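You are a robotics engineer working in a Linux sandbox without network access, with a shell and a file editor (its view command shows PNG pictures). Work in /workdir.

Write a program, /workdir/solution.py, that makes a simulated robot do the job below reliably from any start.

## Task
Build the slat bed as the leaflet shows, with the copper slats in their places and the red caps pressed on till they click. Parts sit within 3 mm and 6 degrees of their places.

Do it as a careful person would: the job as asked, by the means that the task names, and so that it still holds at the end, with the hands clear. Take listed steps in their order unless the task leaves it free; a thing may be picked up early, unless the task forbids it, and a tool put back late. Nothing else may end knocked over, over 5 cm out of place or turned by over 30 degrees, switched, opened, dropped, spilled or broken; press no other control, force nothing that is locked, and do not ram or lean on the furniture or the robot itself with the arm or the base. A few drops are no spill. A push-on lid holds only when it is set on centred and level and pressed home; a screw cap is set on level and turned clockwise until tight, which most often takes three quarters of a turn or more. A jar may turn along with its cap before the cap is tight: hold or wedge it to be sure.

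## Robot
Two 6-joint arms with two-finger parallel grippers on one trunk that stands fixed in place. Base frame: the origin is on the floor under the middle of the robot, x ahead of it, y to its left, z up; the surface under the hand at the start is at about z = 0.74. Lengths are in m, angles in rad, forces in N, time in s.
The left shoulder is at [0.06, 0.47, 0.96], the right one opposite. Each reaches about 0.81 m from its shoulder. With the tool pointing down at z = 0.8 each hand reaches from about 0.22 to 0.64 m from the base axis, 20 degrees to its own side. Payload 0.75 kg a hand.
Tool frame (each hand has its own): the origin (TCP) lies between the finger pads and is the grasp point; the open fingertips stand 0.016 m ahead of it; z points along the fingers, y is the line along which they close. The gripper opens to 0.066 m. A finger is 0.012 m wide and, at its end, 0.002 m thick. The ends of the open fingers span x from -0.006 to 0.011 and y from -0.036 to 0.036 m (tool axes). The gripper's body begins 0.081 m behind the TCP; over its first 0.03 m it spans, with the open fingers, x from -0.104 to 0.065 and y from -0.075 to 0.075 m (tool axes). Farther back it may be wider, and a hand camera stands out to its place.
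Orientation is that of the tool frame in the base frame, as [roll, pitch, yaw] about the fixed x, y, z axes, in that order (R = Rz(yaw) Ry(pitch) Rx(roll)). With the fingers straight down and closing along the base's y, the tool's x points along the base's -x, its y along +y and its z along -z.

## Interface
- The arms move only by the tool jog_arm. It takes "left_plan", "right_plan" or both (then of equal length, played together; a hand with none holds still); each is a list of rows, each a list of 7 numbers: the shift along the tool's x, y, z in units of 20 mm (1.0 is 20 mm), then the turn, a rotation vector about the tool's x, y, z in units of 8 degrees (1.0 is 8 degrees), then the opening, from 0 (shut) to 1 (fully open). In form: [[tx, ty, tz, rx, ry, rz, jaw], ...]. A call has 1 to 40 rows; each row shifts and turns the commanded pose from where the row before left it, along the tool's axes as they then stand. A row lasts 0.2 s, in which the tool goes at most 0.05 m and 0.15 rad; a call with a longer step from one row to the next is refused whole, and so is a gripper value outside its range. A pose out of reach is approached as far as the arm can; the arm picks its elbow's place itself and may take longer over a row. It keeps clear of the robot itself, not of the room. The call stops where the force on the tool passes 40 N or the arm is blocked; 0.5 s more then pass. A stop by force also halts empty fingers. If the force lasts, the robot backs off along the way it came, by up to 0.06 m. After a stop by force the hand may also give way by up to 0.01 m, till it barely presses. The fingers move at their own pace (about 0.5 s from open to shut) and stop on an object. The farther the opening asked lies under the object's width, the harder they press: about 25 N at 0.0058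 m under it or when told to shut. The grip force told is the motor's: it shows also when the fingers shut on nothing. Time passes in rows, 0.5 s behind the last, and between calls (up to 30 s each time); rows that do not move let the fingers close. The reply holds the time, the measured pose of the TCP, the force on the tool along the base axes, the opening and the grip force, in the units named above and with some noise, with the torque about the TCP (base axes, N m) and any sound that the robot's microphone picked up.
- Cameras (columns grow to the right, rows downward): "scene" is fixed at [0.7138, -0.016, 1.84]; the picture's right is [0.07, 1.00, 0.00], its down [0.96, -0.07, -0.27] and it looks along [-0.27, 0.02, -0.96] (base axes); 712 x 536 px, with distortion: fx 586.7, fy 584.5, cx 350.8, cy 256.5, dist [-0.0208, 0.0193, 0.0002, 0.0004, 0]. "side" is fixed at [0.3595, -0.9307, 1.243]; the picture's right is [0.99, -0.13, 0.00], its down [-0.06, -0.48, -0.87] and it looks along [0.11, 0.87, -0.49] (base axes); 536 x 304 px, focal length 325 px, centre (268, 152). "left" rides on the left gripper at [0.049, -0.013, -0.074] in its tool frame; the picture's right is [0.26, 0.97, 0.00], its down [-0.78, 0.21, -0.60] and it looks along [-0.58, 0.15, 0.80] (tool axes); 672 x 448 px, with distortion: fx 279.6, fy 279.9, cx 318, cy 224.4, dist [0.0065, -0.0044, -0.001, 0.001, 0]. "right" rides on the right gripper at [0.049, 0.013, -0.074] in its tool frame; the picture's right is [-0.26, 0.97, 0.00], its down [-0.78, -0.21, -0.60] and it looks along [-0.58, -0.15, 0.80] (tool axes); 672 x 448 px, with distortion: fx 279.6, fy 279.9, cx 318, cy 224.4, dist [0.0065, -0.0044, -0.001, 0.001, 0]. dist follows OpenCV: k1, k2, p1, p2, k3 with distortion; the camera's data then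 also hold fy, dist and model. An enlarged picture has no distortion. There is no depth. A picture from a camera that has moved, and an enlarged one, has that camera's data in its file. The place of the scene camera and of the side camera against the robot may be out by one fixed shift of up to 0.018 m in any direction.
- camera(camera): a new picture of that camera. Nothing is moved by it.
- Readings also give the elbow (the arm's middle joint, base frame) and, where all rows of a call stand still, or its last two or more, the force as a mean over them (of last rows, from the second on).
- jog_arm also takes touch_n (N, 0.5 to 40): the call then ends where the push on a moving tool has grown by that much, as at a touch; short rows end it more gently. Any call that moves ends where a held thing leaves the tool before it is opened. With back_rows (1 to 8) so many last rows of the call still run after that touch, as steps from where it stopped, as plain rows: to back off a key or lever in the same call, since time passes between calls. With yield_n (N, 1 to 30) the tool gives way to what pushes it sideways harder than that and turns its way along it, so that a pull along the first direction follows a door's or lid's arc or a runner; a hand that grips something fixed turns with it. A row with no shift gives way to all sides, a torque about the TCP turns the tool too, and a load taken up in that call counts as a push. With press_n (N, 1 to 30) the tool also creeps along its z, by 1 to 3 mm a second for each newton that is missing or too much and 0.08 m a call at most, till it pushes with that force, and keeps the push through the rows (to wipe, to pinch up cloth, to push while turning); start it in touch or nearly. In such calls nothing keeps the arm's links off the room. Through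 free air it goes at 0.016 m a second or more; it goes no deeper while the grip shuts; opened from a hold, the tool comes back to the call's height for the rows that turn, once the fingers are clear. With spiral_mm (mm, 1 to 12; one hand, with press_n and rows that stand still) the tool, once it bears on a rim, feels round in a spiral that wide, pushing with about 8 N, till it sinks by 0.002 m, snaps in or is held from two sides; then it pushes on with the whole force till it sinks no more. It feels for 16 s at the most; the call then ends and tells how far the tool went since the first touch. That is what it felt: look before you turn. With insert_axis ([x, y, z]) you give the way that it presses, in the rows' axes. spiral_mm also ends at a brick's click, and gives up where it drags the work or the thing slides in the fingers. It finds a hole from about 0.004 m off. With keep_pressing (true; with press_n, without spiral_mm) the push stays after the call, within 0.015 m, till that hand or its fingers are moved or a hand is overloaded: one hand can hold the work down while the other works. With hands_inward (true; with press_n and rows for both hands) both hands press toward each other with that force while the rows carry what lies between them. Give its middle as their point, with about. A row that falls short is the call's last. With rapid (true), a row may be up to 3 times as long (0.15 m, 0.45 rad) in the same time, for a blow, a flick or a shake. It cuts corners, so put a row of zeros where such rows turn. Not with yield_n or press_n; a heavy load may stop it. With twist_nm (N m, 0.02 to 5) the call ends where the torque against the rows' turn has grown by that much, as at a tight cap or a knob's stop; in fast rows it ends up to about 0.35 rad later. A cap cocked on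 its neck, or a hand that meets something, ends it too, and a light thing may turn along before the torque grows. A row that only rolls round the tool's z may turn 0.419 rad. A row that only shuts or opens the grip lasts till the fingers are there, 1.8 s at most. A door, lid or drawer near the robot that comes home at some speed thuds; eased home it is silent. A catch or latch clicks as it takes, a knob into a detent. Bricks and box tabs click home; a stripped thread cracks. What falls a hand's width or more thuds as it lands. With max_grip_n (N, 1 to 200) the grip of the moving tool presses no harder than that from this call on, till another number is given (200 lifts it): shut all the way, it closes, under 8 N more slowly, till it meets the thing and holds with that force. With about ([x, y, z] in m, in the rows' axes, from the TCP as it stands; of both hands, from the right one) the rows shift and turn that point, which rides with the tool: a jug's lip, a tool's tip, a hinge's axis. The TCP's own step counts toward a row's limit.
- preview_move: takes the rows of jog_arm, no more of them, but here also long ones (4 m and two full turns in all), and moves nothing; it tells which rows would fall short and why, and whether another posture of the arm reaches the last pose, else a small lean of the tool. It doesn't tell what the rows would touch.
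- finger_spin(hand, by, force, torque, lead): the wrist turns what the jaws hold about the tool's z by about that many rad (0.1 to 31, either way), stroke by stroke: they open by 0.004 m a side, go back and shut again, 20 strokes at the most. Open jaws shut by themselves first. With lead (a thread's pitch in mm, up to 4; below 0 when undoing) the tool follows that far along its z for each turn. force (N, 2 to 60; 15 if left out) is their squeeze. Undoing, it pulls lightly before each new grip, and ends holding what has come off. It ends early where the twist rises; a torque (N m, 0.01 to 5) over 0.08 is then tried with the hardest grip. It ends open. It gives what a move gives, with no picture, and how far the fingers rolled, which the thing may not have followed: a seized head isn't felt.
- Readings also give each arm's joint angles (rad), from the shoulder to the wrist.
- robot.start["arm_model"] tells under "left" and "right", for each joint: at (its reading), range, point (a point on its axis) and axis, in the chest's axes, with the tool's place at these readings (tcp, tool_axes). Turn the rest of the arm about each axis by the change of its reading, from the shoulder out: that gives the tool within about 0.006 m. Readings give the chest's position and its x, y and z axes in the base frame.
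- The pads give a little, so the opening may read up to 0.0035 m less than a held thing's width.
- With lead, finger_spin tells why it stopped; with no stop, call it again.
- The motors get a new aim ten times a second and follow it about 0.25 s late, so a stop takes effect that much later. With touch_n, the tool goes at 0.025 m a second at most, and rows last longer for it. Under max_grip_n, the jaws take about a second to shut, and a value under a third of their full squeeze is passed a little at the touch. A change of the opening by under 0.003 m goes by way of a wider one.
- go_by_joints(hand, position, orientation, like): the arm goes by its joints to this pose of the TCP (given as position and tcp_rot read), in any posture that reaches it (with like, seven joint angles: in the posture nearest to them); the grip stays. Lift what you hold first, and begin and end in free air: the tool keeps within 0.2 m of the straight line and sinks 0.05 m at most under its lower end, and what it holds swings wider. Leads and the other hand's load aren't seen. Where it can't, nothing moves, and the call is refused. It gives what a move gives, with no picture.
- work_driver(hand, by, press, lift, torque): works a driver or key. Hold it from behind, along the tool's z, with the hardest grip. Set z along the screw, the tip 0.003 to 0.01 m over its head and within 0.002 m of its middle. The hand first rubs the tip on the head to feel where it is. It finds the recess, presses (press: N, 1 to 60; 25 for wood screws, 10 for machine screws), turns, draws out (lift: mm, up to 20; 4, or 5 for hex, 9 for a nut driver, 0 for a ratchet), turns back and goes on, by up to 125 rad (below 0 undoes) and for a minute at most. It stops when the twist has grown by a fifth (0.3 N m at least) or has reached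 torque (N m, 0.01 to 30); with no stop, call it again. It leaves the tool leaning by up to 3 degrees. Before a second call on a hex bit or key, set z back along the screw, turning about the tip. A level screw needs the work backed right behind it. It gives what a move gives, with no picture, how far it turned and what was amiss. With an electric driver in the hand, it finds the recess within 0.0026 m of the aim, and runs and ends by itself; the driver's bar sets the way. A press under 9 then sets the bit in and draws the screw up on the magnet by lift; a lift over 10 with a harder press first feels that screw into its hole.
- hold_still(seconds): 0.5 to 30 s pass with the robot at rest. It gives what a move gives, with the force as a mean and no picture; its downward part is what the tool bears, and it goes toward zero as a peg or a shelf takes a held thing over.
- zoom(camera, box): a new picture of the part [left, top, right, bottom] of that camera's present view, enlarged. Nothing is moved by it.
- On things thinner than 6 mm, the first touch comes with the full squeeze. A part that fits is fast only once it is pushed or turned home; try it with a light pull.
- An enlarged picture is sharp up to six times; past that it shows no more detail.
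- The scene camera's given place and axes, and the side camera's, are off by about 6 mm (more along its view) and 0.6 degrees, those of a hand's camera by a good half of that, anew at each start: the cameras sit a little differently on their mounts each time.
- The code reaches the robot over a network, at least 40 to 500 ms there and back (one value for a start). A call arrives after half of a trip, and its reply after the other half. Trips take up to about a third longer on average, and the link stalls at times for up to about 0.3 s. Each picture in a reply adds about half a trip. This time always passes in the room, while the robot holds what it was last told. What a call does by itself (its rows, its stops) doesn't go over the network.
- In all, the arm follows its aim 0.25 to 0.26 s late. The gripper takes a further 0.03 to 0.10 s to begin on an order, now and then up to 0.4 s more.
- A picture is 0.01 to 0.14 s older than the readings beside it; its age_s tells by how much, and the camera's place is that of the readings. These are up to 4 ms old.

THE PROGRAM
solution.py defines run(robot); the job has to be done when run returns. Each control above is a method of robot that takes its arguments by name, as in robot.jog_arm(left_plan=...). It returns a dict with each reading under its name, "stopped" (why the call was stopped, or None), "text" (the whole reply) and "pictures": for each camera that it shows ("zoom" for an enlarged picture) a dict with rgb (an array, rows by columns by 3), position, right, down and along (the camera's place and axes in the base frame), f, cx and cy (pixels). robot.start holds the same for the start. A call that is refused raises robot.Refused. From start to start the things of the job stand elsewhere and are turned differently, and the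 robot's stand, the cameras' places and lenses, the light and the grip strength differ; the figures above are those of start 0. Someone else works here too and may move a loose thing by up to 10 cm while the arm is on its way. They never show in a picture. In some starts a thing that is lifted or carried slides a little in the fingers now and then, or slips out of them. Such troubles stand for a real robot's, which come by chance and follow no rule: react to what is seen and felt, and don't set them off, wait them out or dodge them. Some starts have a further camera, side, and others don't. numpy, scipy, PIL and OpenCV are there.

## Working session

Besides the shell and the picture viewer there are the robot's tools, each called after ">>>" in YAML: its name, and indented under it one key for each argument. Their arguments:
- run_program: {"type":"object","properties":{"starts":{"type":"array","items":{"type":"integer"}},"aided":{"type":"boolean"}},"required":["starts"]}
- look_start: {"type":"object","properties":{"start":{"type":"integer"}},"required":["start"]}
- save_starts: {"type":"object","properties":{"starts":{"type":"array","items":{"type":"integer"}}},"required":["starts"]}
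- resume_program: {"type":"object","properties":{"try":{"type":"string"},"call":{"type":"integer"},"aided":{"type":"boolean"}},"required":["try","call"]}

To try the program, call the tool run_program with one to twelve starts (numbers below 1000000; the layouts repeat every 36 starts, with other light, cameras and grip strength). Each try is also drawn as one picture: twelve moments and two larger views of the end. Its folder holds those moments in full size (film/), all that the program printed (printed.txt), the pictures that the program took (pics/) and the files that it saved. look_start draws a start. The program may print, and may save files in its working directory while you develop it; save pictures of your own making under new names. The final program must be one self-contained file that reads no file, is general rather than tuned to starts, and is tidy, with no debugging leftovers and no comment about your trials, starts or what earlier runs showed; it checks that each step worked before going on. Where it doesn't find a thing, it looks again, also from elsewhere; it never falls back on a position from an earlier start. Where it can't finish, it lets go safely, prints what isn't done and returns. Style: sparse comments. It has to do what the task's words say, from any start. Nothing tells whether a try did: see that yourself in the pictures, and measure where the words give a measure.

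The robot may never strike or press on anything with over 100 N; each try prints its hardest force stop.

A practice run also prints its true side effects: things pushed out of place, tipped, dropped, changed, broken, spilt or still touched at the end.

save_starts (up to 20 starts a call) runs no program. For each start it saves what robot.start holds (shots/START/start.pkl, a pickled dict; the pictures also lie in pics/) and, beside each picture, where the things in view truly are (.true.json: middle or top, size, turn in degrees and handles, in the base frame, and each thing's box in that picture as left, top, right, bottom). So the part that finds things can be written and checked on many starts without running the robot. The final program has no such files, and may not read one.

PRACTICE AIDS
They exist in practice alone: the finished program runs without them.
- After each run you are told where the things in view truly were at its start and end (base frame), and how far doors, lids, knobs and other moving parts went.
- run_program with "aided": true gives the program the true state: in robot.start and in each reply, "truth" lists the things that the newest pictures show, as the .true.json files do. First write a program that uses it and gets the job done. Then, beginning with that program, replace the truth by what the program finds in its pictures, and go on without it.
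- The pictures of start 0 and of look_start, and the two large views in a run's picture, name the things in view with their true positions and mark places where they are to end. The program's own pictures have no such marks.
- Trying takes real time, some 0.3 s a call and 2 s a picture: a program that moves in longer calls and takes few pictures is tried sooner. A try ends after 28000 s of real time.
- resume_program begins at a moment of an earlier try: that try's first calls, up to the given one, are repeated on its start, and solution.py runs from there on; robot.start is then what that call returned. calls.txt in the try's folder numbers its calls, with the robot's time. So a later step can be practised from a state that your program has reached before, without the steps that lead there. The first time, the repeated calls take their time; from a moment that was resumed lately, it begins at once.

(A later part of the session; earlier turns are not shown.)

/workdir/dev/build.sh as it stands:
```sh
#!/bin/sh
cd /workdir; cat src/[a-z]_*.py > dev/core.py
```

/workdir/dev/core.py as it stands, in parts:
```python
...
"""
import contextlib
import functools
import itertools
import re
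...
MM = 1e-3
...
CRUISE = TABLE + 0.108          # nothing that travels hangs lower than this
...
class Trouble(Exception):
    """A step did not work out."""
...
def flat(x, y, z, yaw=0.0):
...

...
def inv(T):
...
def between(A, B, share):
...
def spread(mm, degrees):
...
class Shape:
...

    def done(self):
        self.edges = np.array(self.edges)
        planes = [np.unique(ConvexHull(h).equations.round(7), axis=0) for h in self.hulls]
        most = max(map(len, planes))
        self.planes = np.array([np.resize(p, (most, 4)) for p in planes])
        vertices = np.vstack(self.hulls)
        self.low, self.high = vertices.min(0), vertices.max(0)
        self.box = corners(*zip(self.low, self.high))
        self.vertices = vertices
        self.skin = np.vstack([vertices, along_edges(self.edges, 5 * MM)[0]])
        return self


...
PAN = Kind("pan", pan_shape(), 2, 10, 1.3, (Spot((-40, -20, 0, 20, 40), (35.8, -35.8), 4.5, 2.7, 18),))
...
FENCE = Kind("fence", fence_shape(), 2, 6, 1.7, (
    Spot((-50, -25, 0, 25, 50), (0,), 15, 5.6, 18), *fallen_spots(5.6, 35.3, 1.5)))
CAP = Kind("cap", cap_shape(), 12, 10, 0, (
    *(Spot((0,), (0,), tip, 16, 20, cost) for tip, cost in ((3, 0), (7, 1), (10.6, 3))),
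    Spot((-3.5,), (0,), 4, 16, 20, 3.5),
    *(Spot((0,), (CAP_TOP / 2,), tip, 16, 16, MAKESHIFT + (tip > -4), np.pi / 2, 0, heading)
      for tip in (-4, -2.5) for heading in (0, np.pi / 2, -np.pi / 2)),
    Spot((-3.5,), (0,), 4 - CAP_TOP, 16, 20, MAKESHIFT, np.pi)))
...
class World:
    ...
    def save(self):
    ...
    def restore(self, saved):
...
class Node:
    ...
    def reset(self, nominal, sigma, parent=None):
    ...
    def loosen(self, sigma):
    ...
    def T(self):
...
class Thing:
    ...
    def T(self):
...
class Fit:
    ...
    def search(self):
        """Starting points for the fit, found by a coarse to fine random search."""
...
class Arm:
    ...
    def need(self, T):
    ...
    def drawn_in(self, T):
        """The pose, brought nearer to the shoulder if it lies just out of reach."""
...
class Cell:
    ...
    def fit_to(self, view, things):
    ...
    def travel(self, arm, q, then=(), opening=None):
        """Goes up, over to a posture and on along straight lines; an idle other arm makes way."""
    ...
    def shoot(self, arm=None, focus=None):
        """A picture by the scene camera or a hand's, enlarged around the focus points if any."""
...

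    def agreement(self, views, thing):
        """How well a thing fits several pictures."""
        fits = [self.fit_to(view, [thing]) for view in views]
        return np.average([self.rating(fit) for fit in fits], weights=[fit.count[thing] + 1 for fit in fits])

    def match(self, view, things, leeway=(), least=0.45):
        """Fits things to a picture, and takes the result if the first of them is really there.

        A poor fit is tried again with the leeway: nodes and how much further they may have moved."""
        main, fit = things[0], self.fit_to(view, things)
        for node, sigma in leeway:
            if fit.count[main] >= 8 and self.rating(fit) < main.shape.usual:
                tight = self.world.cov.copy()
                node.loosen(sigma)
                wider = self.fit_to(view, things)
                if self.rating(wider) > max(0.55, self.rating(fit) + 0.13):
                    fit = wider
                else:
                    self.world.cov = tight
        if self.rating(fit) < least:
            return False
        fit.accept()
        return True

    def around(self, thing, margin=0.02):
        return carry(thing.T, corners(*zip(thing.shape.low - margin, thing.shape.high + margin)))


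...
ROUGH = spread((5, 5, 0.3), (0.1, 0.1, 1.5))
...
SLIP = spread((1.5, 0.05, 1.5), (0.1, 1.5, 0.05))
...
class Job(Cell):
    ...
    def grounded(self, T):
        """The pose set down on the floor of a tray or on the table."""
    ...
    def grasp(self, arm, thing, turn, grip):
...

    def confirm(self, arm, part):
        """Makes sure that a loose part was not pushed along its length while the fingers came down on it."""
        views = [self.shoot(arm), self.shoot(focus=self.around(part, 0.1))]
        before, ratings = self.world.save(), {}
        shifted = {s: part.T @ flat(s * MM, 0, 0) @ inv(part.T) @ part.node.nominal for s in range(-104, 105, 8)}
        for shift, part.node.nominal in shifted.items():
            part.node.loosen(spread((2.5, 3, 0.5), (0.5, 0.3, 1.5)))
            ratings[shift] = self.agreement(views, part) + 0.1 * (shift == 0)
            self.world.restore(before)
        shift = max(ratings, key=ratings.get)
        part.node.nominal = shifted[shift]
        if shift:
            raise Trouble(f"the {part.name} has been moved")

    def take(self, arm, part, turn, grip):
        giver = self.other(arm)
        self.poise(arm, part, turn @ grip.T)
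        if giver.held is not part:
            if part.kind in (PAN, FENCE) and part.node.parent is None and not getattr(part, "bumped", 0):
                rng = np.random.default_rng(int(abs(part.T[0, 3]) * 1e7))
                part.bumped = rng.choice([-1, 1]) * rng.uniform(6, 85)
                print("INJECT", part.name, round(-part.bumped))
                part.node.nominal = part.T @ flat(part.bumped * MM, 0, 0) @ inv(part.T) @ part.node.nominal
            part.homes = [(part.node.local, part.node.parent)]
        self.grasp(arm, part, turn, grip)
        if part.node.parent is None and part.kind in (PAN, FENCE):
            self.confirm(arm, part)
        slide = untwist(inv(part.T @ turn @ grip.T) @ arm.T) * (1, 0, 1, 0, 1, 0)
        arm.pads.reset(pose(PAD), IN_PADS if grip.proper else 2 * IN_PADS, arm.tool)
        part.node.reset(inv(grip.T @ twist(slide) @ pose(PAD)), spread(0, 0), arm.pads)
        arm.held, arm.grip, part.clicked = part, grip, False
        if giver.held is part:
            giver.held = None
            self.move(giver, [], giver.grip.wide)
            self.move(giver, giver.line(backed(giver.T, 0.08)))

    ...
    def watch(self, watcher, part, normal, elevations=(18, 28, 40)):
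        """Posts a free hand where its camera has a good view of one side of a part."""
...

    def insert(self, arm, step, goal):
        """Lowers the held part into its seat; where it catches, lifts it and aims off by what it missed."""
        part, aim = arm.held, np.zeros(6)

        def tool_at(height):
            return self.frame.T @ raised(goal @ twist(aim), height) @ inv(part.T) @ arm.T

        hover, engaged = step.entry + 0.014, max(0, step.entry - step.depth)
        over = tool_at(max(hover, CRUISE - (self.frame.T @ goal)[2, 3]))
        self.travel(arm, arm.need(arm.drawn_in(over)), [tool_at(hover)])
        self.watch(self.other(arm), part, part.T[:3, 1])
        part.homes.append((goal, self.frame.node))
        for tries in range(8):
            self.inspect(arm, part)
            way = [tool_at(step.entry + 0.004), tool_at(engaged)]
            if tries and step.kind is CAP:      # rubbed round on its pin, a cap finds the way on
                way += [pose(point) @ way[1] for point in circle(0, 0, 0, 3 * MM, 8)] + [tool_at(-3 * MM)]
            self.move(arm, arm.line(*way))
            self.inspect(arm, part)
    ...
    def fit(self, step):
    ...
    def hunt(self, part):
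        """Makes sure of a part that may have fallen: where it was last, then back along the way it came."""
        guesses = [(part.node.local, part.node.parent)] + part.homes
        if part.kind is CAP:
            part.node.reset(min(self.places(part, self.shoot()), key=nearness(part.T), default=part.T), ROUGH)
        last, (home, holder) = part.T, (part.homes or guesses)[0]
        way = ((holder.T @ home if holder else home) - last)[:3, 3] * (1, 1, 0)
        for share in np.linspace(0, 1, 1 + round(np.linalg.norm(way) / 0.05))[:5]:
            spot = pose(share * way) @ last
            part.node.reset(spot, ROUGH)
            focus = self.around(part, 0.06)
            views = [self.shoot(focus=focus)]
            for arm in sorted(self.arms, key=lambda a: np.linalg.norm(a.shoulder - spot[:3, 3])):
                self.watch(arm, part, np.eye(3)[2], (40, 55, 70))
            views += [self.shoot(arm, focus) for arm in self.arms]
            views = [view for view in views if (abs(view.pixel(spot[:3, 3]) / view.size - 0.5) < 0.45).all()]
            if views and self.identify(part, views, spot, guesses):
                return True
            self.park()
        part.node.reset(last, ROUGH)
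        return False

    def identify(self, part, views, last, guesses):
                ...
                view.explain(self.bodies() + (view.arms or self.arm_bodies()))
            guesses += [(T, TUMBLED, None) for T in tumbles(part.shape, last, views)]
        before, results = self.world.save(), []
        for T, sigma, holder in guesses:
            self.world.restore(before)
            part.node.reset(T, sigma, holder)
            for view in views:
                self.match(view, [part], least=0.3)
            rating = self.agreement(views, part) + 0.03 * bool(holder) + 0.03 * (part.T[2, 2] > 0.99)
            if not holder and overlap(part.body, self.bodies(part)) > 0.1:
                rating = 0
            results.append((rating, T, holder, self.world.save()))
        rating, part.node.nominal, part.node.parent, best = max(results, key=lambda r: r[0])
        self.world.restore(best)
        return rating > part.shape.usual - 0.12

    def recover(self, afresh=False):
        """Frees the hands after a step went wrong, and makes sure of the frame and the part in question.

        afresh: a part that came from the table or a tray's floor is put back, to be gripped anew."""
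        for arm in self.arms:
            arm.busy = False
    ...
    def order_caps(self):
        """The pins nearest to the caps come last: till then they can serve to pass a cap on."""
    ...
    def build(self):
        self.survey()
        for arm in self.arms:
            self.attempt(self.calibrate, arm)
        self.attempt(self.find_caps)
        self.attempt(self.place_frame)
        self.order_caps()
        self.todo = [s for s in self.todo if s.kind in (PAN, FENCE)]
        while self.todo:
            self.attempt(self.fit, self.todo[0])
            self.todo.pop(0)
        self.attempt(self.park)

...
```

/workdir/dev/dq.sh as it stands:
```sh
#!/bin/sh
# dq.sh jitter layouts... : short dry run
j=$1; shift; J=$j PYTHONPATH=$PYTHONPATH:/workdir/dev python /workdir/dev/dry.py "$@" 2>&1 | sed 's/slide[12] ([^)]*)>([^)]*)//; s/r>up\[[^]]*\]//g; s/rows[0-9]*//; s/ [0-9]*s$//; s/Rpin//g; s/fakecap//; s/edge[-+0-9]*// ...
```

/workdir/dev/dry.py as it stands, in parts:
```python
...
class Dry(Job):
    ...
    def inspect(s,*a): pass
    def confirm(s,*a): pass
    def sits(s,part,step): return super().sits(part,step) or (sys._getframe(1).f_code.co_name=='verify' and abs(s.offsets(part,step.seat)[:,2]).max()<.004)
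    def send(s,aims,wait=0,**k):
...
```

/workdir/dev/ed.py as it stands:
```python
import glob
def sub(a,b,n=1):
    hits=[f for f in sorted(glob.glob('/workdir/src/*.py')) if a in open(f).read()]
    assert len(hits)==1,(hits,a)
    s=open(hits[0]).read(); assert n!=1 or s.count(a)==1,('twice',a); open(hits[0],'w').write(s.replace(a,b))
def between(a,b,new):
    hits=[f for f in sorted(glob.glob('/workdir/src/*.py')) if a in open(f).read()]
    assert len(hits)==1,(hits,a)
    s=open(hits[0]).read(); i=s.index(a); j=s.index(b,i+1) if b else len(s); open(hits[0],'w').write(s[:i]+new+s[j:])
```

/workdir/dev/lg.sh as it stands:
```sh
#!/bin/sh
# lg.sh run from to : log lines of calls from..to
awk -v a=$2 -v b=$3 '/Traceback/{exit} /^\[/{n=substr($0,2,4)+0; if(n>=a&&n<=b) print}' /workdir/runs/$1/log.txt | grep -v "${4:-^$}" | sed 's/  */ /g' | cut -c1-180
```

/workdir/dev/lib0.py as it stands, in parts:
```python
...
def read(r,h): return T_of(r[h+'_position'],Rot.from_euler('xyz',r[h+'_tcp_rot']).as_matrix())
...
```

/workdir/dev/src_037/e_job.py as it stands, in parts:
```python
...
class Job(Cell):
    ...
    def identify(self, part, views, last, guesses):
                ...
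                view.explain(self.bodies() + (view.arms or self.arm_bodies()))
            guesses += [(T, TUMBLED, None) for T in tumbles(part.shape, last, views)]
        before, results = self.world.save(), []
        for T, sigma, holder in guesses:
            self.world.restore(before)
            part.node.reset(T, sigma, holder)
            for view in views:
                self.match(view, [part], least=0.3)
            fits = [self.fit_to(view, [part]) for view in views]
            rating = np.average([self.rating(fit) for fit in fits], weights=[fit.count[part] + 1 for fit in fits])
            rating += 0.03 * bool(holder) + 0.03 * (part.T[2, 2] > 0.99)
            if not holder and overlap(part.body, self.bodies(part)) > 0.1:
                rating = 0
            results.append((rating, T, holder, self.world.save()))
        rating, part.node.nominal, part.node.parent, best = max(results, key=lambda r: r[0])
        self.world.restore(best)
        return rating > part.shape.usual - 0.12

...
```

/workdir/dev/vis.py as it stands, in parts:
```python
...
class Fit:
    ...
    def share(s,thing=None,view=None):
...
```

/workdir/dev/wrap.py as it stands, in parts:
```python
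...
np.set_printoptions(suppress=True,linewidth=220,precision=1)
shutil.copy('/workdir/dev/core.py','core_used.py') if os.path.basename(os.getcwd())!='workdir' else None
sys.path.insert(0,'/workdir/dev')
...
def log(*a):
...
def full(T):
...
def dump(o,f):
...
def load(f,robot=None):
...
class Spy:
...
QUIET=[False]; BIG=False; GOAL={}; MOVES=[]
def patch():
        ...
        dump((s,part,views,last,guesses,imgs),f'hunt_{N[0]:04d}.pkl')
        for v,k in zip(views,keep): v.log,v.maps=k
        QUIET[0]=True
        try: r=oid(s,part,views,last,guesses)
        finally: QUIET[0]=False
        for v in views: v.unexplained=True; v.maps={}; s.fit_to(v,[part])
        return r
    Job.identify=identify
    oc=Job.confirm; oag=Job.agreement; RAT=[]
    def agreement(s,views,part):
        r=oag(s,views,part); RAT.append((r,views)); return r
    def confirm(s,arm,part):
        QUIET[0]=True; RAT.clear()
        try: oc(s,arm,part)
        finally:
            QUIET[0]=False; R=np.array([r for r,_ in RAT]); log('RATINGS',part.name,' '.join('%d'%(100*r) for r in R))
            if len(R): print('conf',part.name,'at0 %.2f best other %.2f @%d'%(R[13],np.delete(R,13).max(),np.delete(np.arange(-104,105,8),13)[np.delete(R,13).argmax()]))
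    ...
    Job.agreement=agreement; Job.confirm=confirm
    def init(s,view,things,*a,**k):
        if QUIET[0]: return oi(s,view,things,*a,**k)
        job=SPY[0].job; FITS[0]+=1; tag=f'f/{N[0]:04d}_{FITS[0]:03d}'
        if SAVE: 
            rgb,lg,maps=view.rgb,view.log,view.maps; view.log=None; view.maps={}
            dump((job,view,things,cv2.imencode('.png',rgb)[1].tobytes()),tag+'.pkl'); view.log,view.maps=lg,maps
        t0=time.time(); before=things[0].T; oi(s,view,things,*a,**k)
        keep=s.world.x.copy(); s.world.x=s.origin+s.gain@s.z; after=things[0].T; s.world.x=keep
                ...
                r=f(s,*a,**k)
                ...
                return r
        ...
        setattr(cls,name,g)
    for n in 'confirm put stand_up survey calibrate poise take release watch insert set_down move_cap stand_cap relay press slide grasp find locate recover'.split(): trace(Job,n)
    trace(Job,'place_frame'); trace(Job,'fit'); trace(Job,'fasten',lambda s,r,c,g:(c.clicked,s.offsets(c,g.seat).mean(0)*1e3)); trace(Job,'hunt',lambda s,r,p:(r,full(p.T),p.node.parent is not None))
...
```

```bash
cd /workdir; cat > /tmp/e3.py <<'EOF'
from ed import *
between('''    def confirm(self, arm, part):
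''','''    def take(self, arm, part, turn, grip):''','')
sub('''        if part.node.parent is None and part.kind in (PAN, FENCE):
            self.confirm(arm, part)
''','')
sub('''            rating = self.agreement(views, part) + 0.03 * bool(holder) + 0.03 * (part.T[2, 2] > 0.99)
''','''            fits = [self.fit_to(view, [part]) for view in views]
            rating = np.average([self.rating(fit) for fit in fits], weights=[fit.count[part] + 1 for fit in fits])
            rating += 0.03 * bool(holder) + 0.03 * (part.T[2, 2] > 0.99)
''')
between('''    def agreement(self, views, thing):
''','''    def match(self, view, things, leeway=(), least=0.45):''','')
sub('''    def around(self, thing, margin=0.02):
''','''    def align(self, part, views):
        """Corrects a long part's place along its length, which only its ends can tell. Returns the correction."""
        node, before, ratings = part.node, self.world.save(), {}
        things = [Thing(part.name, part.shape.crosswise(), node), part]
        shifted = {s: node.local @ flat(s * MM, 0, 0) @ inv(node.local) @ node.nominal for s in range(-104, 105, 8)}
        for shift, node.nominal in shifted.items():
            node.loosen(spread((2.5, 2, 1.5), (0.5, 1.5, 0.5)))
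            fits = [self.fit_to(view, things) for view in views]
            ratings[shift] = 0.15 * (shift == 0) + sum(
                sum(f.share[t] * f.count[t] for f in fits) / (10 + sum(f.count[t] for f in fits)) for t in things)
            self.world.restore(before)
        shift = max(ratings, key=ratings.get)
        node.nominal = shifted[shift]
        return shift * MM

    def around(self, thing, margin=0.02):
''')
sub('''    def done(self):
''','''    def crosswise(self):
        """The same shape without the edges that run along its length."""
        other, run = copy.copy(self), np.diff(self.edges, axis=1)[:, 0]
        other.edges = self.edges[abs(run[:, 0]) < 0.7 * np.linalg.norm(run, axis=1)]
        return other

    def done(self):
''')
sub('''import contextlib
''','''import contextlib
import copy
''')
sub('''    def insert(self, arm, step, goal):
''','''    def check_hold(self, arm, part):
        """A part that lay loose may have been pushed along its length just before the fingers shut on it."""
        self.watch(self.other(arm), part, part.T[:3, 1])
        views = [self.shoot(camera, self.around(part, 0.1)) for camera in (self.other(arm), None)]
        for view in views:
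            self.match(view, [self.frame])
        if self.align(part, views):
            arm.pads.loosen(3 * SLIP)
            for view in views:
                self.match(view, [part])
            raise Trouble(f"the {part.name} is held at another place than was meant")

    def insert(self, arm, step, goal):
''')
sub('''        over = tool_at(max(hover, CRUISE - (self.frame.T @ goal)[2, 3]))
        self.travel(arm, arm.need(arm.drawn_in(over)), [tool_at(hover)])
''','''        over = arm.need(arm.drawn_in(tool_at(max(hover, CRUISE - (self.frame.T @ goal)[2, 3]))))
        if part.kind is not CAP and part.homes[0][1] is None:
            self.travel(arm, over)
            self.check_hold(arm, part)
        self.travel(arm, over, [tool_at(hover)])
''')
sub('''        self.world.restore(best)
        return rating > part.shape.usual - 0.12
''','''        self.world.restore(best)
        if part.kind is not CAP and part.node.parent is None:
            self.align(part, views)
            ground = self.grounded(part.T)
            if abs(part.T - ground)[2, 3] < 0.007 and part.T[2, 2] > 0.998:
                part.node.reset(ground, ROUGH / 2)
        return rating > part.shape.usual - 0.12
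''')
sub('''            focus = self.around(part, 0.06)
''','''            focus = self.around(part, 0.06 if part.kind is CAP else 0.08)
''')
EOF
PYTHONPATH=$PYTHONPATH:dev python /tmp/e3.py && sh dev/build.sh
python - <<'EOF'
p='/workdir/dev/wrap.py'; s=open(p).read()
a=s.index("    oc=Job.confirm"); b=s.index("    def init(s,view,things,*a,**k):")
s=s[:a]+'''    oal=Job.align
    def align(s,part,views):
        keep=[(v.log,v.maps) for v in views]; imgs=[cv2.imencode('.png',v.rgb)[1].tobytes() for v in views]
        for v in views: v.log=None; v.maps={}
        dump((s,part,views,imgs),f'align_{N[0]:04d}.pkl')
        for v,k in zip(views,keep): v.log,v.maps=k
        q,QUIET[0]=QUIET[0],True
        try: r=oal(s,part,views)
        finally: QUIET[0]=q
        log('ALIGN',part.name,'hunt' if q else 'hold',round(r*1e3),full(part.T))
        if r: print(f'[{N[0]}] align',part.name,'hunt' if q else 'hold',round(r*1e3))
        if not q:
            for v in views: s.fit_to(v,[part])
        return r
    Job.align=align
'''+s[b:]
s=s.replace("'confirm put stand_up","'check_hold put stand_up")
open(p,'w').write(s)
p='/workdir/dev/dry.py'; s=open(p).read()
s=s.replace("    def confirm(s,*a): pass\n","    def align(s,*a): return 0\n")
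open(p,'w').write(s)
EOF
cat > dev/inject_len.py <<'EOF'
p='/workdir/dev/core.py'; s=open(p).read()
s=s.replace('''        self.order_caps()
        while self.todo:''','''        self.order_caps()
        self.todo = [s for s in self.todo if s.kind in (PAN, FENCE)]
        while self.todo:''')
s=s.replace('''            part.homes = [(part.node.local, part.node.parent)]
        self.grasp(''','''            if part.kind in (PAN, FENCE) and part.node.parent is None and not getattr(part, "bumped", 0):
                rng = np.random.default_rng(int(abs(part.T[0, 3]) * 1e7))
                part.bumped = -rng.uniform(6, 85) if rng.random() < 0.7 else rng.uniform(6, 40)
                part.bumped *= np.sign(part.T[0, 0])
                print("INJECT", part.name, round(-part.bumped))
                part.node.nominal = part.T @ flat(part.bumped * MM, 0, 0) @ inv(part.T) @ part.node.nominal
            part.homes = [(part.node.local, part.node.parent)]
        self.grasp(''')
assert 'INJECT' in s
open(p,'w').write(s)
EOF
sh dev/dq.sh 1 0 5 9 14 22 30; python dev/inject_len.py
```

```text
 0 ok ho0 co0.1 sl0.1 ca1.2 | 5 ok ho0 co0.1 sl0.9 | 9 ok ho1 co1.9 sl0.6 fe1.6 |14 ok ho7 co0.0 sl3.4 |22 ok ho6 co0.0 sl1.8 |30 ok ho6 co0.0 sl1.6 |
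```

```bash
cd /workdir; cat > /tmp/e4.py <<'EOF'
from ed import *
sub('''            ground = self.grounded(part.T)
            if abs(part.T - ground)[2, 3] < 0.007 and part.T[2, 2] > 0.998:
                part.node.reset(ground, ROUGH / 2)
''','''            if part.T[2, 3] < self.grounded(part.T)[2, 3] and part.T[2, 2] > 0.998:
                part.node.reset(self.grounded(part.T), ROUGH / 2)
''')
EOF
PYTHONPATH=$PYTHONPATH:dev python /tmp/e4.py && sh dev/build.sh; python dev/inject_len.py
```

```text
(no output)
```

>>> run_program:
  starts: [239,240,241,242,243,244]

```text
start 239: the program ran to its end; ended at 385 s after 148 calls; force stops 0; side effects: none; picture: runs/039_start239/film.png
truly, at the start (base frame, m): slat frame middle [0.421, -0.092, 0.773], turned 172.0 degrees; slag pan middle [0.514, -0.504, 0.755], turned 0.0 degrees; slat comb middle [0.463, -0.314, 0.768], turned 0.0 degrees; slat comb middle [0.463, -0.344, 0.768], turned 0.0 degrees; steel slat middle [0.437, 0.231, 0.769], turned 19.0 degrees; steel slat middle [0.446, 0.206, 0.769], turned 19.0 degrees; copper slat middle [0.404, 0.329, 0.769], turned 19.0 degrees; steel slat middle [0.454, 0.182, 0.769], turned 19.0 degrees; copper slat middle [0.412, 0.305, 0.769], turned 19.0 degrees; copper slat middle [0.421, 0.28, 0.769], turned 19.0 degrees; steel slat middle [0.463, 0.157, 0.769], turned 19.0 degrees; copper slat middle [0.429, 0.256, 0.769], turned 19.0 degrees; steel slat middle [0.471, 0.132, 0.769], turned 19.0 degrees; steel slat middle [0.479, 0.108, 0.769], turned 19.0 degrees; fence middle [0.463, -0.387, 0.763], turned 0.0 degrees; fence middle [0.462, -0.432, 0.763], turned 0.0 degrees
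truly, at the end (base frame, m): slat frame middle [0.421, -0.092, 0.773], turned 172.0 degrees; slag pan middle [0.42, -0.091, 0.757], turned -8.0 degrees; slat comb middle [0.463, -0.314, 0.768], turned 0.0 degrees; slat comb middle [0.463, -0.344, 0.768], turned 0.0 degrees; steel slat middle [0.437, 0.231, 0.769], turned 19.0 degrees; steel slat middle [0.446, 0.206, 0.769], turned 19.0 degrees; copper slat middle [0.404, 0.329, 0.769], turned 19.0 degrees; steel slat middle [0.454, 0.182, 0.769], turned 19.0 degrees; copper slat middle [0.412, 0.305, 0.769], turned 19.0 degrees; copper slat middle [0.421, 0.28, 0.769], turned 19.0 degrees; steel slat middle [0.463, 0.157, 0.769], turned 19.0 degrees; copper slat middle [0.429, 0.256, 0.769], turned 19.0 degrees; steel slat middle [0.471, 0.132, 0.769], turned 19.0 degrees; steel slat middle [0.479, 0.108, 0.769], turned 19.0 degrees; fence middle [0.431, -0.016, 0.808], turned -8.0 degrees; fence middle [0.411, -0.167, 0.808], turned -8.0 degrees
INJECT pan -8
INJECT fence 30
[85] align fence hold 32
[85] T: the fence is held at another place than was meant
INJECT fence 9
calls 148 sim 385s real 417s todo 0

start 240: the program ran to its end; ended at 617 s after 217 calls; force stops 0; side effects: none; picture: runs/039_start240/film.png
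truly, at the start (base frame, m): slat frame middle [0.503, -0.023, 0.773], turned 21.0 degrees; slag pan middle [0.603, -0.403, 0.755], turned 2.0 degrees; slat comb middle [0.544, -0.215, 0.768], turned 2.0 degrees; slat comb middle [0.545, -0.245, 0.768], turned 2.0 degrees; steel slat middle [0.594, 0.326, 0.769], turned 14.0 degrees; steel slat middle [0.6, 0.301, 0.769], turned 14.0 degrees; copper slat middle [0.568, 0.427, 0.769], turned 14.0 degrees; steel slat middle [0.607, 0.276, 0.769], turned 14.0 degrees; copper slat middle [0.574, 0.401, 0.769], turned 14.0 degrees; copper slat middle [0.581, 0.376, 0.769], turned 14.0 degrees; steel slat middle [0.613, 0.25, 0.769], turned 14.0 degrees; copper slat middle [0.587, 0.351, 0.769], turned 14.0 degrees; steel slat middle [0.62, 0.225, 0.769], turned 14.0 degrees; steel slat middle [0.626, 0.2, 0.769], turned 14.0 degrees; fence middle [0.547, -0.288, 0.763], turned 2.0 degrees; fence middle [0.548, -0.333, 0.763], turned 2.0 degrees
truly, at the end (base frame, m): slat frame middle [0.423, -0.023, 0.773], turned 22.0 degrees; slag pan middle [0.423, -0.022, 0.757], turned 21.0 degrees; slat comb middle [0.544, -0.215, 0.768], turned 2.0 degrees; slat comb middle [0.545, -0.245, 0.768], turned 2.0 degrees; steel slat middle [0.594, 0.326, 0.769], turned 14.0 degrees; steel slat middle [0.6, 0.301, 0.769], turned 14.0 degrees; copper slat middle [0.568, 0.427, 0.769], turned 14.0 degrees; steel slat middle [0.607, 0.276, 0.769], turned 14.0 degrees; copper slat middle [0.574, 0.401, 0.769], turned 14.0 degrees; copper slat middle [0.581, 0.376, 0.769], turned 14.0 degrees; steel slat middle [0.613, 0.25, 0.769], turned 14.0 degrees; copper slat middle [0.587, 0.351, 0.769], turned 14.0 degrees; steel slat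 middle [0.62, 0.225, 0.769], turned 14.0 degrees; steel slat middle [0.626, 0.2, 0.769], turned 14.0 degrees; fence middle [0.394, 0.048, 0.808], turned 22.0 degrees; fence middle [0.451, -0.093, 0.808], turned 22.0 degrees
INJECT pan 6
[102] T: the pan does not sit right
INJECT fence 72
[142] align fence hold 72
[142] T: the fence is held at another place than was meant
INJECT fence 31
[182] align fence hold 32
[182] T: the fence is held at another place than was meant
calls 217 sim 617s real 718s todo 0

start 241: the program ran to its end; ended at 556 s after 206 calls; force stops 0; side effects: none; picture: runs/039_start241/film.png
truly, at the start (base frame, m): slat frame middle [0.484, -0.092, 0.773], turned 179.0 degrees; slag pan middle [0.487, -0.557, 0.755], turned 0.0 degrees; slat comb middle [0.435, -0.367, 0.768], turned 0.0 degrees; slat comb middle [0.435, -0.397, 0.768], turned 0.0 degrees; steel slat middle [0.46, 0.178, 0.769], turned -2.0 degrees; steel slat middle [0.459, 0.152, 0.769], turned -2.0 degrees; copper slat middle [0.463, 0.282, 0.769], turned -2.0 degrees; steel slat middle [0.458, 0.126, 0.769], turned -2.0 degrees; copper slat middle [0.462, 0.256, 0.769], turned -2.0 degrees; copper slat middle [0.461, 0.23, 0.769], turned -2.0 degrees; steel slat middle [0.457, 0.1, 0.769], turned -2.0 degrees; copper slat middle [0.46, 0.204, 0.769], turned -2.0 degrees; steel slat middle [0.456, 0.074, 0.769], turned -2.0 degrees; steel slat middle [0.455, 0.048, 0.769], turned -2.0 degrees; fence middle [0.435, -0.44, 0.763], turned 0.0 degrees; fence middle [0.435, -0.485, 0.763], turned 0.0 degrees
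truly, at the end (base frame, m): slat frame middle [0.374, -0.084, 0.773], turned 179.0 degrees; slag pan middle [0.375, -0.083, 0.757], turned -1.0 degrees; slat comb middle [0.435, -0.367, 0.768], turned 0.0 degrees; slat comb middle [0.435, -0.397, 0.768], turned 0.0 degrees; steel slat middle [0.46, 0.178, 0.769], turned -2.0 degrees; steel slat middle [0.459, 0.152, 0.769], turned -2.0 degrees; copper slat middle [0.463, 0.282, 0.769], turned -2.0 degrees; steel slat middle [0.458, 0.126, 0.769], turned -2.0 degrees; copper slat middle [0.462, 0.256, 0.769], turned -2.0 degrees; copper slat middle [0.461, 0.23, 0.769], turned -2.0 degrees; steel slat middle [0.457, 0.1, 0.769], turned -2.0 degrees; copper slat middle [0.46, 0.204, 0.769], turned -2.0 degrees; steel slat middle [0.456, 0.074, 0.769], turned -2.0 degrees; steel slat middle [0.455, 0.048, 0.769], turned -2.0 degrees; fence middle [0.375, -0.008, 0.808], turned 179.0 degrees; fence middle [0.374, -0.159, 0.808], turned -1.0 degrees
INJECT pan 50
[89] align pan hold 48
[89] T: the pan is held at another place than was meant
INJECT fence -35
[127] align fence hold -32
[127] T: the fence is held at another place than was meant
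INJECT fence -37
[169] align fence hold -32
[169] T: the fence is held at another place than was meant
calls 206 sim 556s real 648s todo 0

start 242: the program ran to its end; ended at 655 s after 249 calls; force stops 0; side effects: none; picture: runs/039_start242/film.png
truly, at the start (base frame, m): slat frame middle [0.451, -0.003, 0.773], turned 179.0 degrees; slag pan middle [0.521, -0.453, 0.755], turned -1.0 degrees; slat comb middle [0.473, -0.262, 0.768], turned -1.0 degrees; slat comb middle [0.472, -0.292, 0.768], turned -1.0 degrees; steel slat middle [0.457, 0.286, 0.769], turned 13.0 degrees; steel slat middle [0.463, 0.26, 0.769], turned 13.0 degrees; copper slat middle [0.433, 0.387, 0.769], turned 13.0 degrees; steel slat middle [0.469, 0.235, 0.769], turned 13.0 degrees; copper slat middle [0.439, 0.362, 0.769], turned 13.0 degrees; copper slat middle [0.445, 0.336, 0.769], turned 13.0 degrees; steel slat middle [0.475, 0.21, 0.769], turned 13.0 degrees; copper slat middle [0.451, 0.311, 0.769], turned 13.0 degrees; steel slat middle [0.481, 0.184, 0.769], turned 13.0 degrees; steel slat middle [0.486, 0.159, 0.769], turned 13.0 degrees; fence middle [0.471, -0.335, 0.763], turned -1.0 degrees; fence middle [0.47, -0.38, 0.763], turned -1.0 degrees
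truly, at the end (base frame, m): slat frame middle [0.412, 0.008, 0.773], turned 179.0 degrees; slag pan middle [0.412, 0.008, 0.757], turned 0.0 degrees; slat comb middle [0.473, -0.262, 0.768], turned -1.0 degrees; slat comb middle [0.472, -0.292, 0.768], turned -1.0 degrees; steel slat middle [0.457, 0.286, 0.769], turned 13.0 degrees; steel slat middle [0.463, 0.26, 0.769], turned 13.0 degrees; copper slat middle [0.433, 0.387, 0.769], turned 13.0 degrees; steel slat middle [0.469, 0.235, 0.769], turned 13.0 degrees; copper slat middle [0.439, 0.362, 0.769], turned 13.0 degrees; copper slat middle [0.445, 0.336, 0.769], turned 13.0 degrees; steel slat middle [0.475, 0.21, 0.769], turned 13.0 degrees; copper slat middle [0.451, 0.311, 0.769], turned 13.0 degrees; steel slat middle [0.481, 0.184, 0.769], turned 13.0 degrees; steel slat middle [0.486, 0.159, 0.769], turned 13.0 degrees; fence middle [0.413, 0.083, 0.808], turned 0.0 degrees; fence middle [0.412, -0.069, 0.808], turned -1.0 degrees
INJECT pan -19
[108] T: the pan does not sit right
INJECT fence 52
[161] align fence hold -56
[161] T: the fence is held at another place than was meant
INJECT fence -32
[212] align fence hold -24
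[212] T: the fence is held at another place than was meant
calls 249 sim 655s real 741s todo 0

start 243: the program ran to its end; ended at 637 s after 216 calls; force stops 0; side effects: none; picture: runs/039_start243/film.png
truly, at the start (base frame, m): slat frame middle [0.538, -0.05, 0.773], turned -88.0 degrees; slag pan middle [0.565, -0.448, 0.755], turned 0.0 degrees; slat comb middle [0.511, -0.259, 0.768], turned 0.0 degrees; slat comb middle [0.511, -0.289, 0.768], turned 0.0 degrees; steel slat middle [0.488, 0.288, 0.769], turned 3.0 degrees; steel slat middle [0.489, 0.262, 0.769], turned 3.0 degrees; copper slat middle [0.483, 0.392, 0.769], turned 3.0 degrees; steel slat middle [0.49, 0.236, 0.769], turned 3.0 degrees; copper slat middle [0.484, 0.366, 0.769], turned 3.0 degrees; copper slat middle [0.486, 0.34, 0.769], turned 3.0 degrees; steel slat middle [0.492, 0.21, 0.769], turned 3.0 degrees; copper slat middle [0.487, 0.314, 0.769], turned 3.0 degrees; steel slat middle [0.493, 0.184, 0.769], turned 3.0 degrees; steel slat middle [0.494, 0.158, 0.769], turned 3.0 degrees; fence middle [0.512, -0.332, 0.763], turned 0.0 degrees; fence middle [0.512, -0.377, 0.763], turned 0.0 degrees
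truly, at the end (base frame, m): slat frame middle [0.377, -0.04, 0.773], turned -88.0 degrees; slag pan middle [0.376, -0.04, 0.757], turned -88.0 degrees; slat comb middle [0.511, -0.259, 0.768], turned 0.0 degrees; slat comb middle [0.511, -0.289, 0.768], turned 0.0 degrees; steel slat middle [0.488, 0.288, 0.769], turned 3.0 degrees; steel slat middle [0.489, 0.262, 0.769], turned 3.0 degrees; copper slat middle [0.483, 0.392, 0.769], turned 3.0 degrees; steel slat middle [0.49, 0.236, 0.769], turned 3.0 degrees; copper slat middle [0.484, 0.366, 0.769], turned 3.0 degrees; copper slat middle [0.486, 0.34, 0.769], turned 3.0 degrees; steel slat middle [0.492, 0.21, 0.769], turned 3.0 degrees; copper slat middle [0.487, 0.314, 0.769], turned 3.0 degrees; steel slat middle [0.493, 0.184, 0.769], turned 3.0 degrees; steel slat middle [0.494, 0.158, 0.769], turned 3.0 degrees; fence middle [0.453, -0.037, 0.808], turned 92.0 degrees; fence middle [0.301, -0.042, 0.808], turned 92.0 degrees
INJECT pan -38
[99] align pan hold -32
[99] T: the pan is held at another place than was meant
INJECT fence 63
[137] align fence hold 64
[137] T: the fence is held at another place than was meant
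INJECT fence 78
[182] align fence hold 88
[182] T: the fence is held at another place than was meant
calls 216 sim 637s real 718s todo 0

start 244: the program ran to its end; ended at 70 s after 35 calls; force stops 0; side effects: none; picture: runs/039_start244/film.png
truly, at the start (base frame, m): slat frame middle [0.462, -0.153, 0.773], turned -89.0 degrees; slag pan middle [0.553, -0.544, 0.755], turned 12.0 degrees; slat comb middle [0.463, -0.369, 0.768], turned 12.0 degrees; slat comb middle [0.469, -0.399, 0.768], turned 12.0 degrees; steel slat middle [0.422, 0.179, 0.769], turned 2.0 degrees; steel slat middle [0.423, 0.153, 0.769], turned 2.0 degrees; copper slat middle [0.418, 0.283, 0.769], turned 2.0 degrees; steel slat middle [0.424, 0.127, 0.769], turned 2.0 degrees; copper slat middle [0.419, 0.257, 0.769], turned 2.0 degrees; copper slat middle [0.42, 0.231, 0.769], turned 2.0 degrees; steel slat middle [0.425, 0.101, 0.769], turned 2.0 degrees; copper slat middle [0.421, 0.205, 0.769], turned 2.0 degrees; steel slat middle [0.426, 0.076, 0.769], turned 2.0 degrees; steel slat middle [0.427, 0.05, 0.769], turned 2.0 degrees; fence middle [0.478, -0.441, 0.763], turned 12.0 degrees; fence middle [0.488, -0.485, 0.763], turned 12.0 degrees
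truly, at the end (base frame, m): slat frame middle [0.462, -0.153, 0.773], turned -89.0 degrees; slag pan middle [0.553, -0.544, 0.755], turned 12.0 degrees; slat comb middle [0.463, -0.369, 0.768], turned 12.0 degrees; slat comb middle [0.469, -0.399, 0.768], turned 12.0 degrees; steel slat middle [0.422, 0.179, 0.769], turned 2.0 degrees; steel slat middle [0.423, 0.153, 0.769], turned 2.0 degrees; copper slat middle [0.418, 0.283, 0.769], turned 2.0 degrees; steel slat middle [0.424, 0.127, 0.769], turned 2.0 degrees; copper slat middle [0.419, 0.257, 0.769], turned 2.0 degrees; copper slat middle [0.42, 0.231, 0.769], turned 2.0 degrees; steel slat middle [0.425, 0.101, 0.769], turned 2.0 degrees; copper slat middle [0.421, 0.205, 0.769], turned 2.0 degrees; steel slat middle [0.426, 0.076, 0.769], turned 2.0 degrees; steel slat middle [0.427, 0.05, 0.769], turned 2.0 degrees; fence middle [0.478, -0.441, 0.763], turned 12.0 degrees; fence middle [0.488, -0.485, 0.763], turned 12.0 degrees
[35] T: cannot find the tray
EXC Trouble('cannot find the tray') (1506, 'find')
calls 35 sim 67s real 84s todo 19
```

```bash
cd /workdir; sh dev/lg.sh 039_start244 0 40 '\. ' | cut -c1-170; ls runs/039_start244/pics | head -40
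```

```text
[ 0] survey
[ 3] find frame tray rack
[ 4] locate frame 
[ 6] fit 0006_003 scene f1705 frame:0.33/185 z2=8 d [26.6 -8.2 0.2] (605.6 -166.2 740.2 | 78.1 t0.0) 0.4s
[ 6] locate tray 
[ 8] locate rack 
[ 12] locate frame 
[ 14] locate tray 
[ 16] locate rack 
[ 22] locate frame left
[ 23] locate tray left
[ 26] locate tray left
[ 27] fit 0027_021 left f367 tray:0.28/232 co:0.05/164 co:0.05/144 z2=1 d [ 0.4 -3.4 -0.1] (575.9 533.5 739.9 | 142.2 t0.1) 0.3s
[ 30] locate tray right
[ 34] locate tray right
[ 35] fit 0035_026 right f381 tray:0.55/16 co:0.00/0 co:0.00/0 z2=9 d [ 11.5 101.2 -0.1] (512.9 194.8 739.9 | -151.0 t0.0) 0.5s
[ 35] TROUBLE cannot find the tray 
000_left.json
000_left.png
000_right.json
000_right.png
000_scene.json
000_scene.png
000_side.json
000_side.png
004_scene.json
004_scene.png
005_scene.json
005_scene.png
006_zoom.json
006_zoom.png
007_zoom.json
007_zoom.png
008_zoom.json
008_zoom.png
009_zoom.json
009_zoom.png
011_zoom.json
011_zoom.png
012_zoom.json
012_zoom.png
013_zoom.json
013_zoom.png
014_scene.json
014_scene.png
015_zoom.json
015_zoom.png
016_zoom.json
016_zoom.png
017_zoom.json
017_zoom.png
018_zoom.json
018_zoom.png
020_zoom.json
020_zoom.png
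021_zoom.json
021_zoom.png
```

View /workdir/runs/039_start244/pics/005_scene.png

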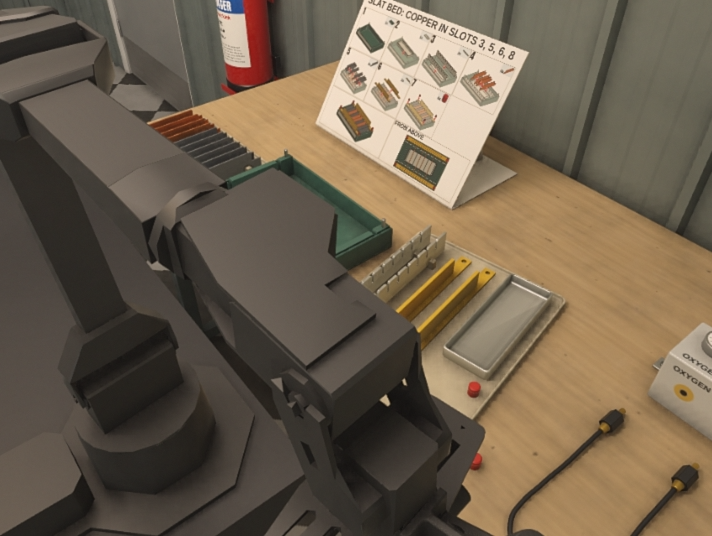

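```bash
cd /workdir; grep -a "fit " runs/039_start244/log.txt | cut -c1-170 | sed 's/  */ /g'; ls runs/039_start244/f/*.jpg | wc -l
```

```text
[ 5] fit 0005_001 scene f1615 frame:0.00/0 z2=0 d [0. 0. 0.] (478.5 -137.1 740.0 | 87.0 t0.0) 0.0s
[ 6] fit 0006_002 scene f1705 frame:0.28/91 z2=3 d [-13.5 -19.2 0. ] (565.5 -177.2 740.0 | 77.0 t0.0) 0.8s
[ 6] fit 0006_003 scene f1705 frame:0.33/185 z2=8 d [26.6 -8.2 0.2] (605.6 -166.2 740.2 | 78.1 t0.0) 0.4s
[ 7] fit 0007_004 scene f1461 tray:0.00/0 co:0.00/0 co:0.00/0 z2=0 d [0. 0. 0.] (411.9 -133.3 740.0 | 93.0 t0.0) 0.0s
[ 8] fit 0008_005 scene f1995 tray:0.00/0 co:0.00/0 co:0.00/0 z2=0 d [0. 0. 0.] (359.3 524.8 740.0 | 93.0 t0.0) 0.0s
[ 9] fit 0009_006 scene f1990 rack:0.00/0 sl:0.00/0 sl:0.00/0 sl:0.00/0 sl:0.00/0 sl:0.00/0 z2=0 d [0. 0. 0.] (388.8 139.1 740.0 | 88.5 t0.0) 0.1s
[ 10] fit 0010_007 scene f1044 rack:0.00/0 sl:0.00/0 sl:0.00/0 sl:0.00/0 sl:0.00/0 sl:0.00/0 z2=0 d [0. 0. 0.] (322.9 -533.4 740.0 | -85.5 t0.0) 0.1s
[ 11] fit 0011_008 scene f2171 rack:0.00/0 sl:0.00/0 sl:0.00/0 sl:0.00/0 sl:0.00/0 sl:0.00/0 z2=0 d [0. 0. 0.] (438.0 188.9 740.0 | 4.5 t0.0) 0.0s
[ 13] fit 0013_009 scene f1613 frame:0.00/0 z2=0 d [0. 0. 0.] (476.3 -137.5 740.0 | 88.5 t0.0) 0.1s
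[ 14] fit 0014_010 scene f1710 frame:0.26/33 z2=5 d [-25.3 -34. 0. ] (550.8 -181.5 740.0 | 80.0 t0.0) 0.8s
[ 14] fit 0014_011 scene f1710 frame:0.22/267 z2=14 d [ 48. -32.6 0.1] (624.1 -180.1 740.1 | 87.2 t0.1) 0.7s
[ 15] fit 0015_012 scene f1465 tray:0.00/0 co:0.00/0 co:0.00/0 z2=0 d [0. 0. 0.] (411.7 -130.3 740.0 | 93.0 t0.0) 0.0s
[ 16] fit 0016_013 scene f2019 tray:0.00/0 co:0.00/0 co:0.00/0 z2=0 d [0. 0. 0.] (358.3 525.0 740.0 | 91.5 t0.0) 0.0s
[ 17] fit 0017_014 scene f1991 rack:0.00/0 sl:0.00/0 sl:0.00/0 sl:0.00/0 sl:0.00/0 sl:0.00/0 z2=0 d [0. 0. 0.] (385.9 142.8 740.0 | 88.5 t0.0) 0.1s
[ 18] fit 0018_015 scene f1044 rack:0.00/0 sl:0.00/0 sl:0.00/0 sl:0.00/0 sl:0.00/0 sl:0.00/0 z2=0 d [0. 0. 0.] (319.7 -530.6 740.0 | -85.5 t0.0) 0.0s
[ 19] fit 0019_016 scene f1306 rack:0.71/81 sl:0.00/0 sl:0.00/0 sl:0.00/0 sl:0.44/16 sl:0.34/23 z2=12 d [ -1.4 -10.9 0. ] (524.0 -514.8 740.0 | -78.0 t0.0) 0.6s
[ 23] fit 0023_017 left f522 frame:0.74/371 z2=3 d [30.3 18.3 0. ] (486.2 -134.3 740.0 | -85.2 t0.0) 0.5s
[ 24] fit 0024_018 left f419 tray:0.32/117 co:0.00/0 co:0.00/0 z2=0 d [-3.1 -2.7 -0. ] (621.2 479.4 740.0 | -127.5 t0.0) 0.5s
[ 24] fit 0024_019 left f419 tray:0.32/117 co:0.00/0 co:0.00/0 z2=0 d [-3. -1.9 -0. ] (621.3 480.2 740.0 | -127.5 t0.0) 0.3s
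[ 27] fit 0027_020 left f367 tray:0.27/230 co:0.07/160 co:0.05/139 z2=3 d [ 4.2 -11.6 -0. ] (579.6 525.3 740.0 | 141.3 t0.0) 0.4s
[ 27] fit 0027_021 left f367 tray:0.28/232 co:0.05/164 co:0.05/144 z2=1 d [ 0.4 -3.4 -0.1] (575.9 533.5 739.9 | 142.2 t0.1) 0.3s
[ 31] fit 0031_022 right f460 tray:0.39/182 co:0.56/32 co:0.20/27 z2=6 d [ 3.1 -12.8 -0. ] (426.2 178.6 740.0 | -93.9 t0.0) 0.7s
[ 31] fit 0031_023 right f460 tray:0.26/204 co:0.34/31 co:0.30/16 z2=19 d [ 81. 121.5 -0.1] (504.1 313.0 739.9 | -88.1 t0.1) 0.5s
[ 32] fit 0032_024 right f464 tray:0.00/0 co:0.00/0 co:0.00/0 z2=0 d [0. 0. 0.] (663.1 421.2 740.0 | -156.0 t0.0) 0.0s
[ 35] fit 0035_025 right f381 tray:0.29/28 co:0.00/0 co:0.00/0 z2=12 d [-41. 133.7 -0. ] (460.3 227.3 740.0 | -148.6 t0.0) 1.2s
[ 35] fit 0035_026 right f381 tray:0.55/16 co:0.00/0 co:0.00/0 z2=9 d [ 11.5 101.2 -0.1] (512.9 194.8 739.9 | -151.0 t0.0) 0.5s
26
```

```bash
cd /workdir; cat runs/039_start244/pics/000_scene.json; echo; cat > dev/cams.py <<'EOF'
import json,glob,re,numpy as np,sys
seen={}
for f in glob.glob('/workdir/runs/*_start*/pics/000_scene.json')+glob.glob('/workdir/shots/*/pics/000_scene.json'):
    n=int(re.search(r'(?:_start|shots/)(\d+)',f).group(1)); d=json.load(open(f)); seen[n]=d
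rows=sorted(seen.items(),key=lambda kv:-kv[1]['along'][2])
print(len(rows))
for n,d in rows[:int(sys.argv[1])]+rows[-2:]: print(n,n%36,np.round(d['position'],2),np.round(d['along'],2),round(d['f']))
EOF
python dev/cams.py 22
```

```text
{"position": [-0.0012, -0.892, 1.421], "right": [0.7837, -0.6211, 0.0], "down": [-0.4038, -0.5096, -0.7598], "along": [0.4719, 0.5954, -0.6502], "f": 608.7, "cx": 350.8, "cy": 256.5, "fy": 606.5, "dist": [-0.0208, 0.0193, 0.0002, 0.0004, 0], "model": "radial", "age_s": 0.109}
106
244 28 [-0.   -0.89  1.42] [ 0.47  0.6  -0.65] 609
21 21 [ 0.07 -0.05  1.8 ] [ 0.38  0.07 -0.92] 556
180 0 [ 0.24 -0.34  1.8 ] [ 0.2   0.31 -0.93] 489
231 15 [ 0.14 -0.04  1.81] [ 0.36  0.04 -0.93] 612
8 8 [ 0.28 -0.3   1.8 ] [ 0.21  0.29 -0.93] 497
218 2 [ 0.1  -0.4   2.13] [ 0.26  0.25 -0.94] 728
78 6 [ 0.31 -0.3   1.8 ] [ 0.23  0.27 -0.94] 479
74 2 [ 0.25 -0.38  1.8 ] [ 0.19  0.3  -0.94] 470
95 23 [0.04 0.25 2.14] [ 0.26 -0.24 -0.94] 728
211 31 [-0.   -0.56  2.16] [ 0.28  0.21 -0.94] 728
51 15 [ 0.22 -0.3   1.8 ] [ 0.21  0.28 -0.94] 470
238 22 [ 0.22 -0.36  1.82] [ 0.22  0.27 -0.94] 488
81 9 [ 0.18 -0.4   2.14] [ 0.22  0.27 -0.94] 669
29 29 [ 0.37 -0.39  1.82] [ 0.12  0.32 -0.94] 438
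125 17 [ 0.24 -0.36  1.82] [ 0.13  0.31 -0.94] 451
236 20 [0.05 0.12 2.15] [ 0.33 -0.07 -0.94] 728
22 22 [ 0.19 -0.29  1.82] [ 0.25  0.22 -0.94] 538
207 27 [ 0.16 -0.22  1.83] [ 0.31  0.14 -0.94] 653
10 10 [ 0.07 -0.4   2.15] [ 0.23  0.24 -0.94] 728
14 14 [ 0.23 -0.2   1.83] [ 0.31  0.12 -0.94] 577
227 11 [0.08 0.06 2.18] [ 0.3  -0.14 -0.94] 728
13 13 [ 0.22 -0.36  1.82] [ 0.18  0.27 -0.94] 481
64 28 [ 0.52 -0.16  1.88] [-0.08  0.01 -1.  ] 586
4 4 [0.62 0.06 1.9 ] [-0.04  0.04 -1.  ] 480
```

>>> save_starts:
  starts: [244,280,316,352,388,424,460,496,1000,1001,1002,1003,1004,1005,1006,1007,1008,1009,1010,1011]

```text
shots/244: start.pkl, pics/000_scene.true.json, pics/000_right.true.json, pics/000_left.true.json, pics/000_side.true.json
shots/280: start.pkl, pics/000_scene.true.json, pics/000_right.true.json, pics/000_left.true.json, pics/000_side.true.json
shots/316: start.pkl, pics/000_scene.true.json, pics/000_right.true.json, pics/000_left.true.json, pics/000_side.true.json
shots/352: start.pkl, pics/000_scene.true.json, pics/000_right.true.json, pics/000_left.true.json, pics/000_side.true.json
shots/388: start.pkl, pics/000_scene.true.json, pics/000_right.true.json, pics/000_left.true.json, pics/000_side.true.json
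shots/424: start.pkl, pics/000_scene.true.json, pics/000_right.true.json, pics/000_left.true.json, pics/000_side.true.json
shots/460: start.pkl, pics/000_scene.true.json, pics/000_right.true.json, pics/000_left.true.json, pics/000_side.true.json
shots/496: start.pkl, pics/000_scene.true.json, pics/000_right.true.json, pics/000_left.true.json, pics/000_side.true.json
shots/1000: start.pkl, pics/000_scene.true.json, pics/000_right.true.json, pics/000_left.true.json, pics/000_side.true.json
shots/1001: start.pkl, pics/000_scene.true.json, pics/000_right.true.json, pics/000_left.true.json, pics/000_side.true.json
shots/1002: start.pkl, pics/000_scene.true.json, pics/000_right.true.json, pics/000_left.true.json, pics/000_side.true.json
shots/1003: start.pkl, pics/000_scene.true.json, pics/000_right.true.json, pics/000_left.true.json, pics/000_side.true.json
shots/1004: start.pkl, pics/000_scene.true.json, pics/000_right.true.json, pics/000_left.true.json, pics/000_side.true.json
shots/1005: start.pkl, pics/000_scene.true.json, pics/000_right.true.json, pics/000_left.true.json, pics/000_side.true.json
shots/1006: start.pkl, pics/000_scene.true.json, pics/000_right.true.json, pics/000_left.true.json, pics/000_side.true.json
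shots/1007: start.pkl, pics/000_scene.true.json, pics/000_right.true.json, pics/000_left.true.json, pics/000_side.true.json
shots/1008: start.pkl, pics/000_scene.true.json, pics/000_right.true.json, pics/000_left.true.json, pics/000_side.true.json
shots/1009: start.pkl, pics/000_scene.true.json, pics/000_right.true.json, pics/000_left.true.json, pics/000_side.true.json
shots/1010: start.pkl, pics/000_scene.true.json, pics/000_right.true.json, pics/000_left.true.json, pics/000_side.true.json
shots/1011: start.pkl, pics/000_scene.true.json, pics/000_right.true.json, pics/000_left.true.json, pics/000_side.true.json
```

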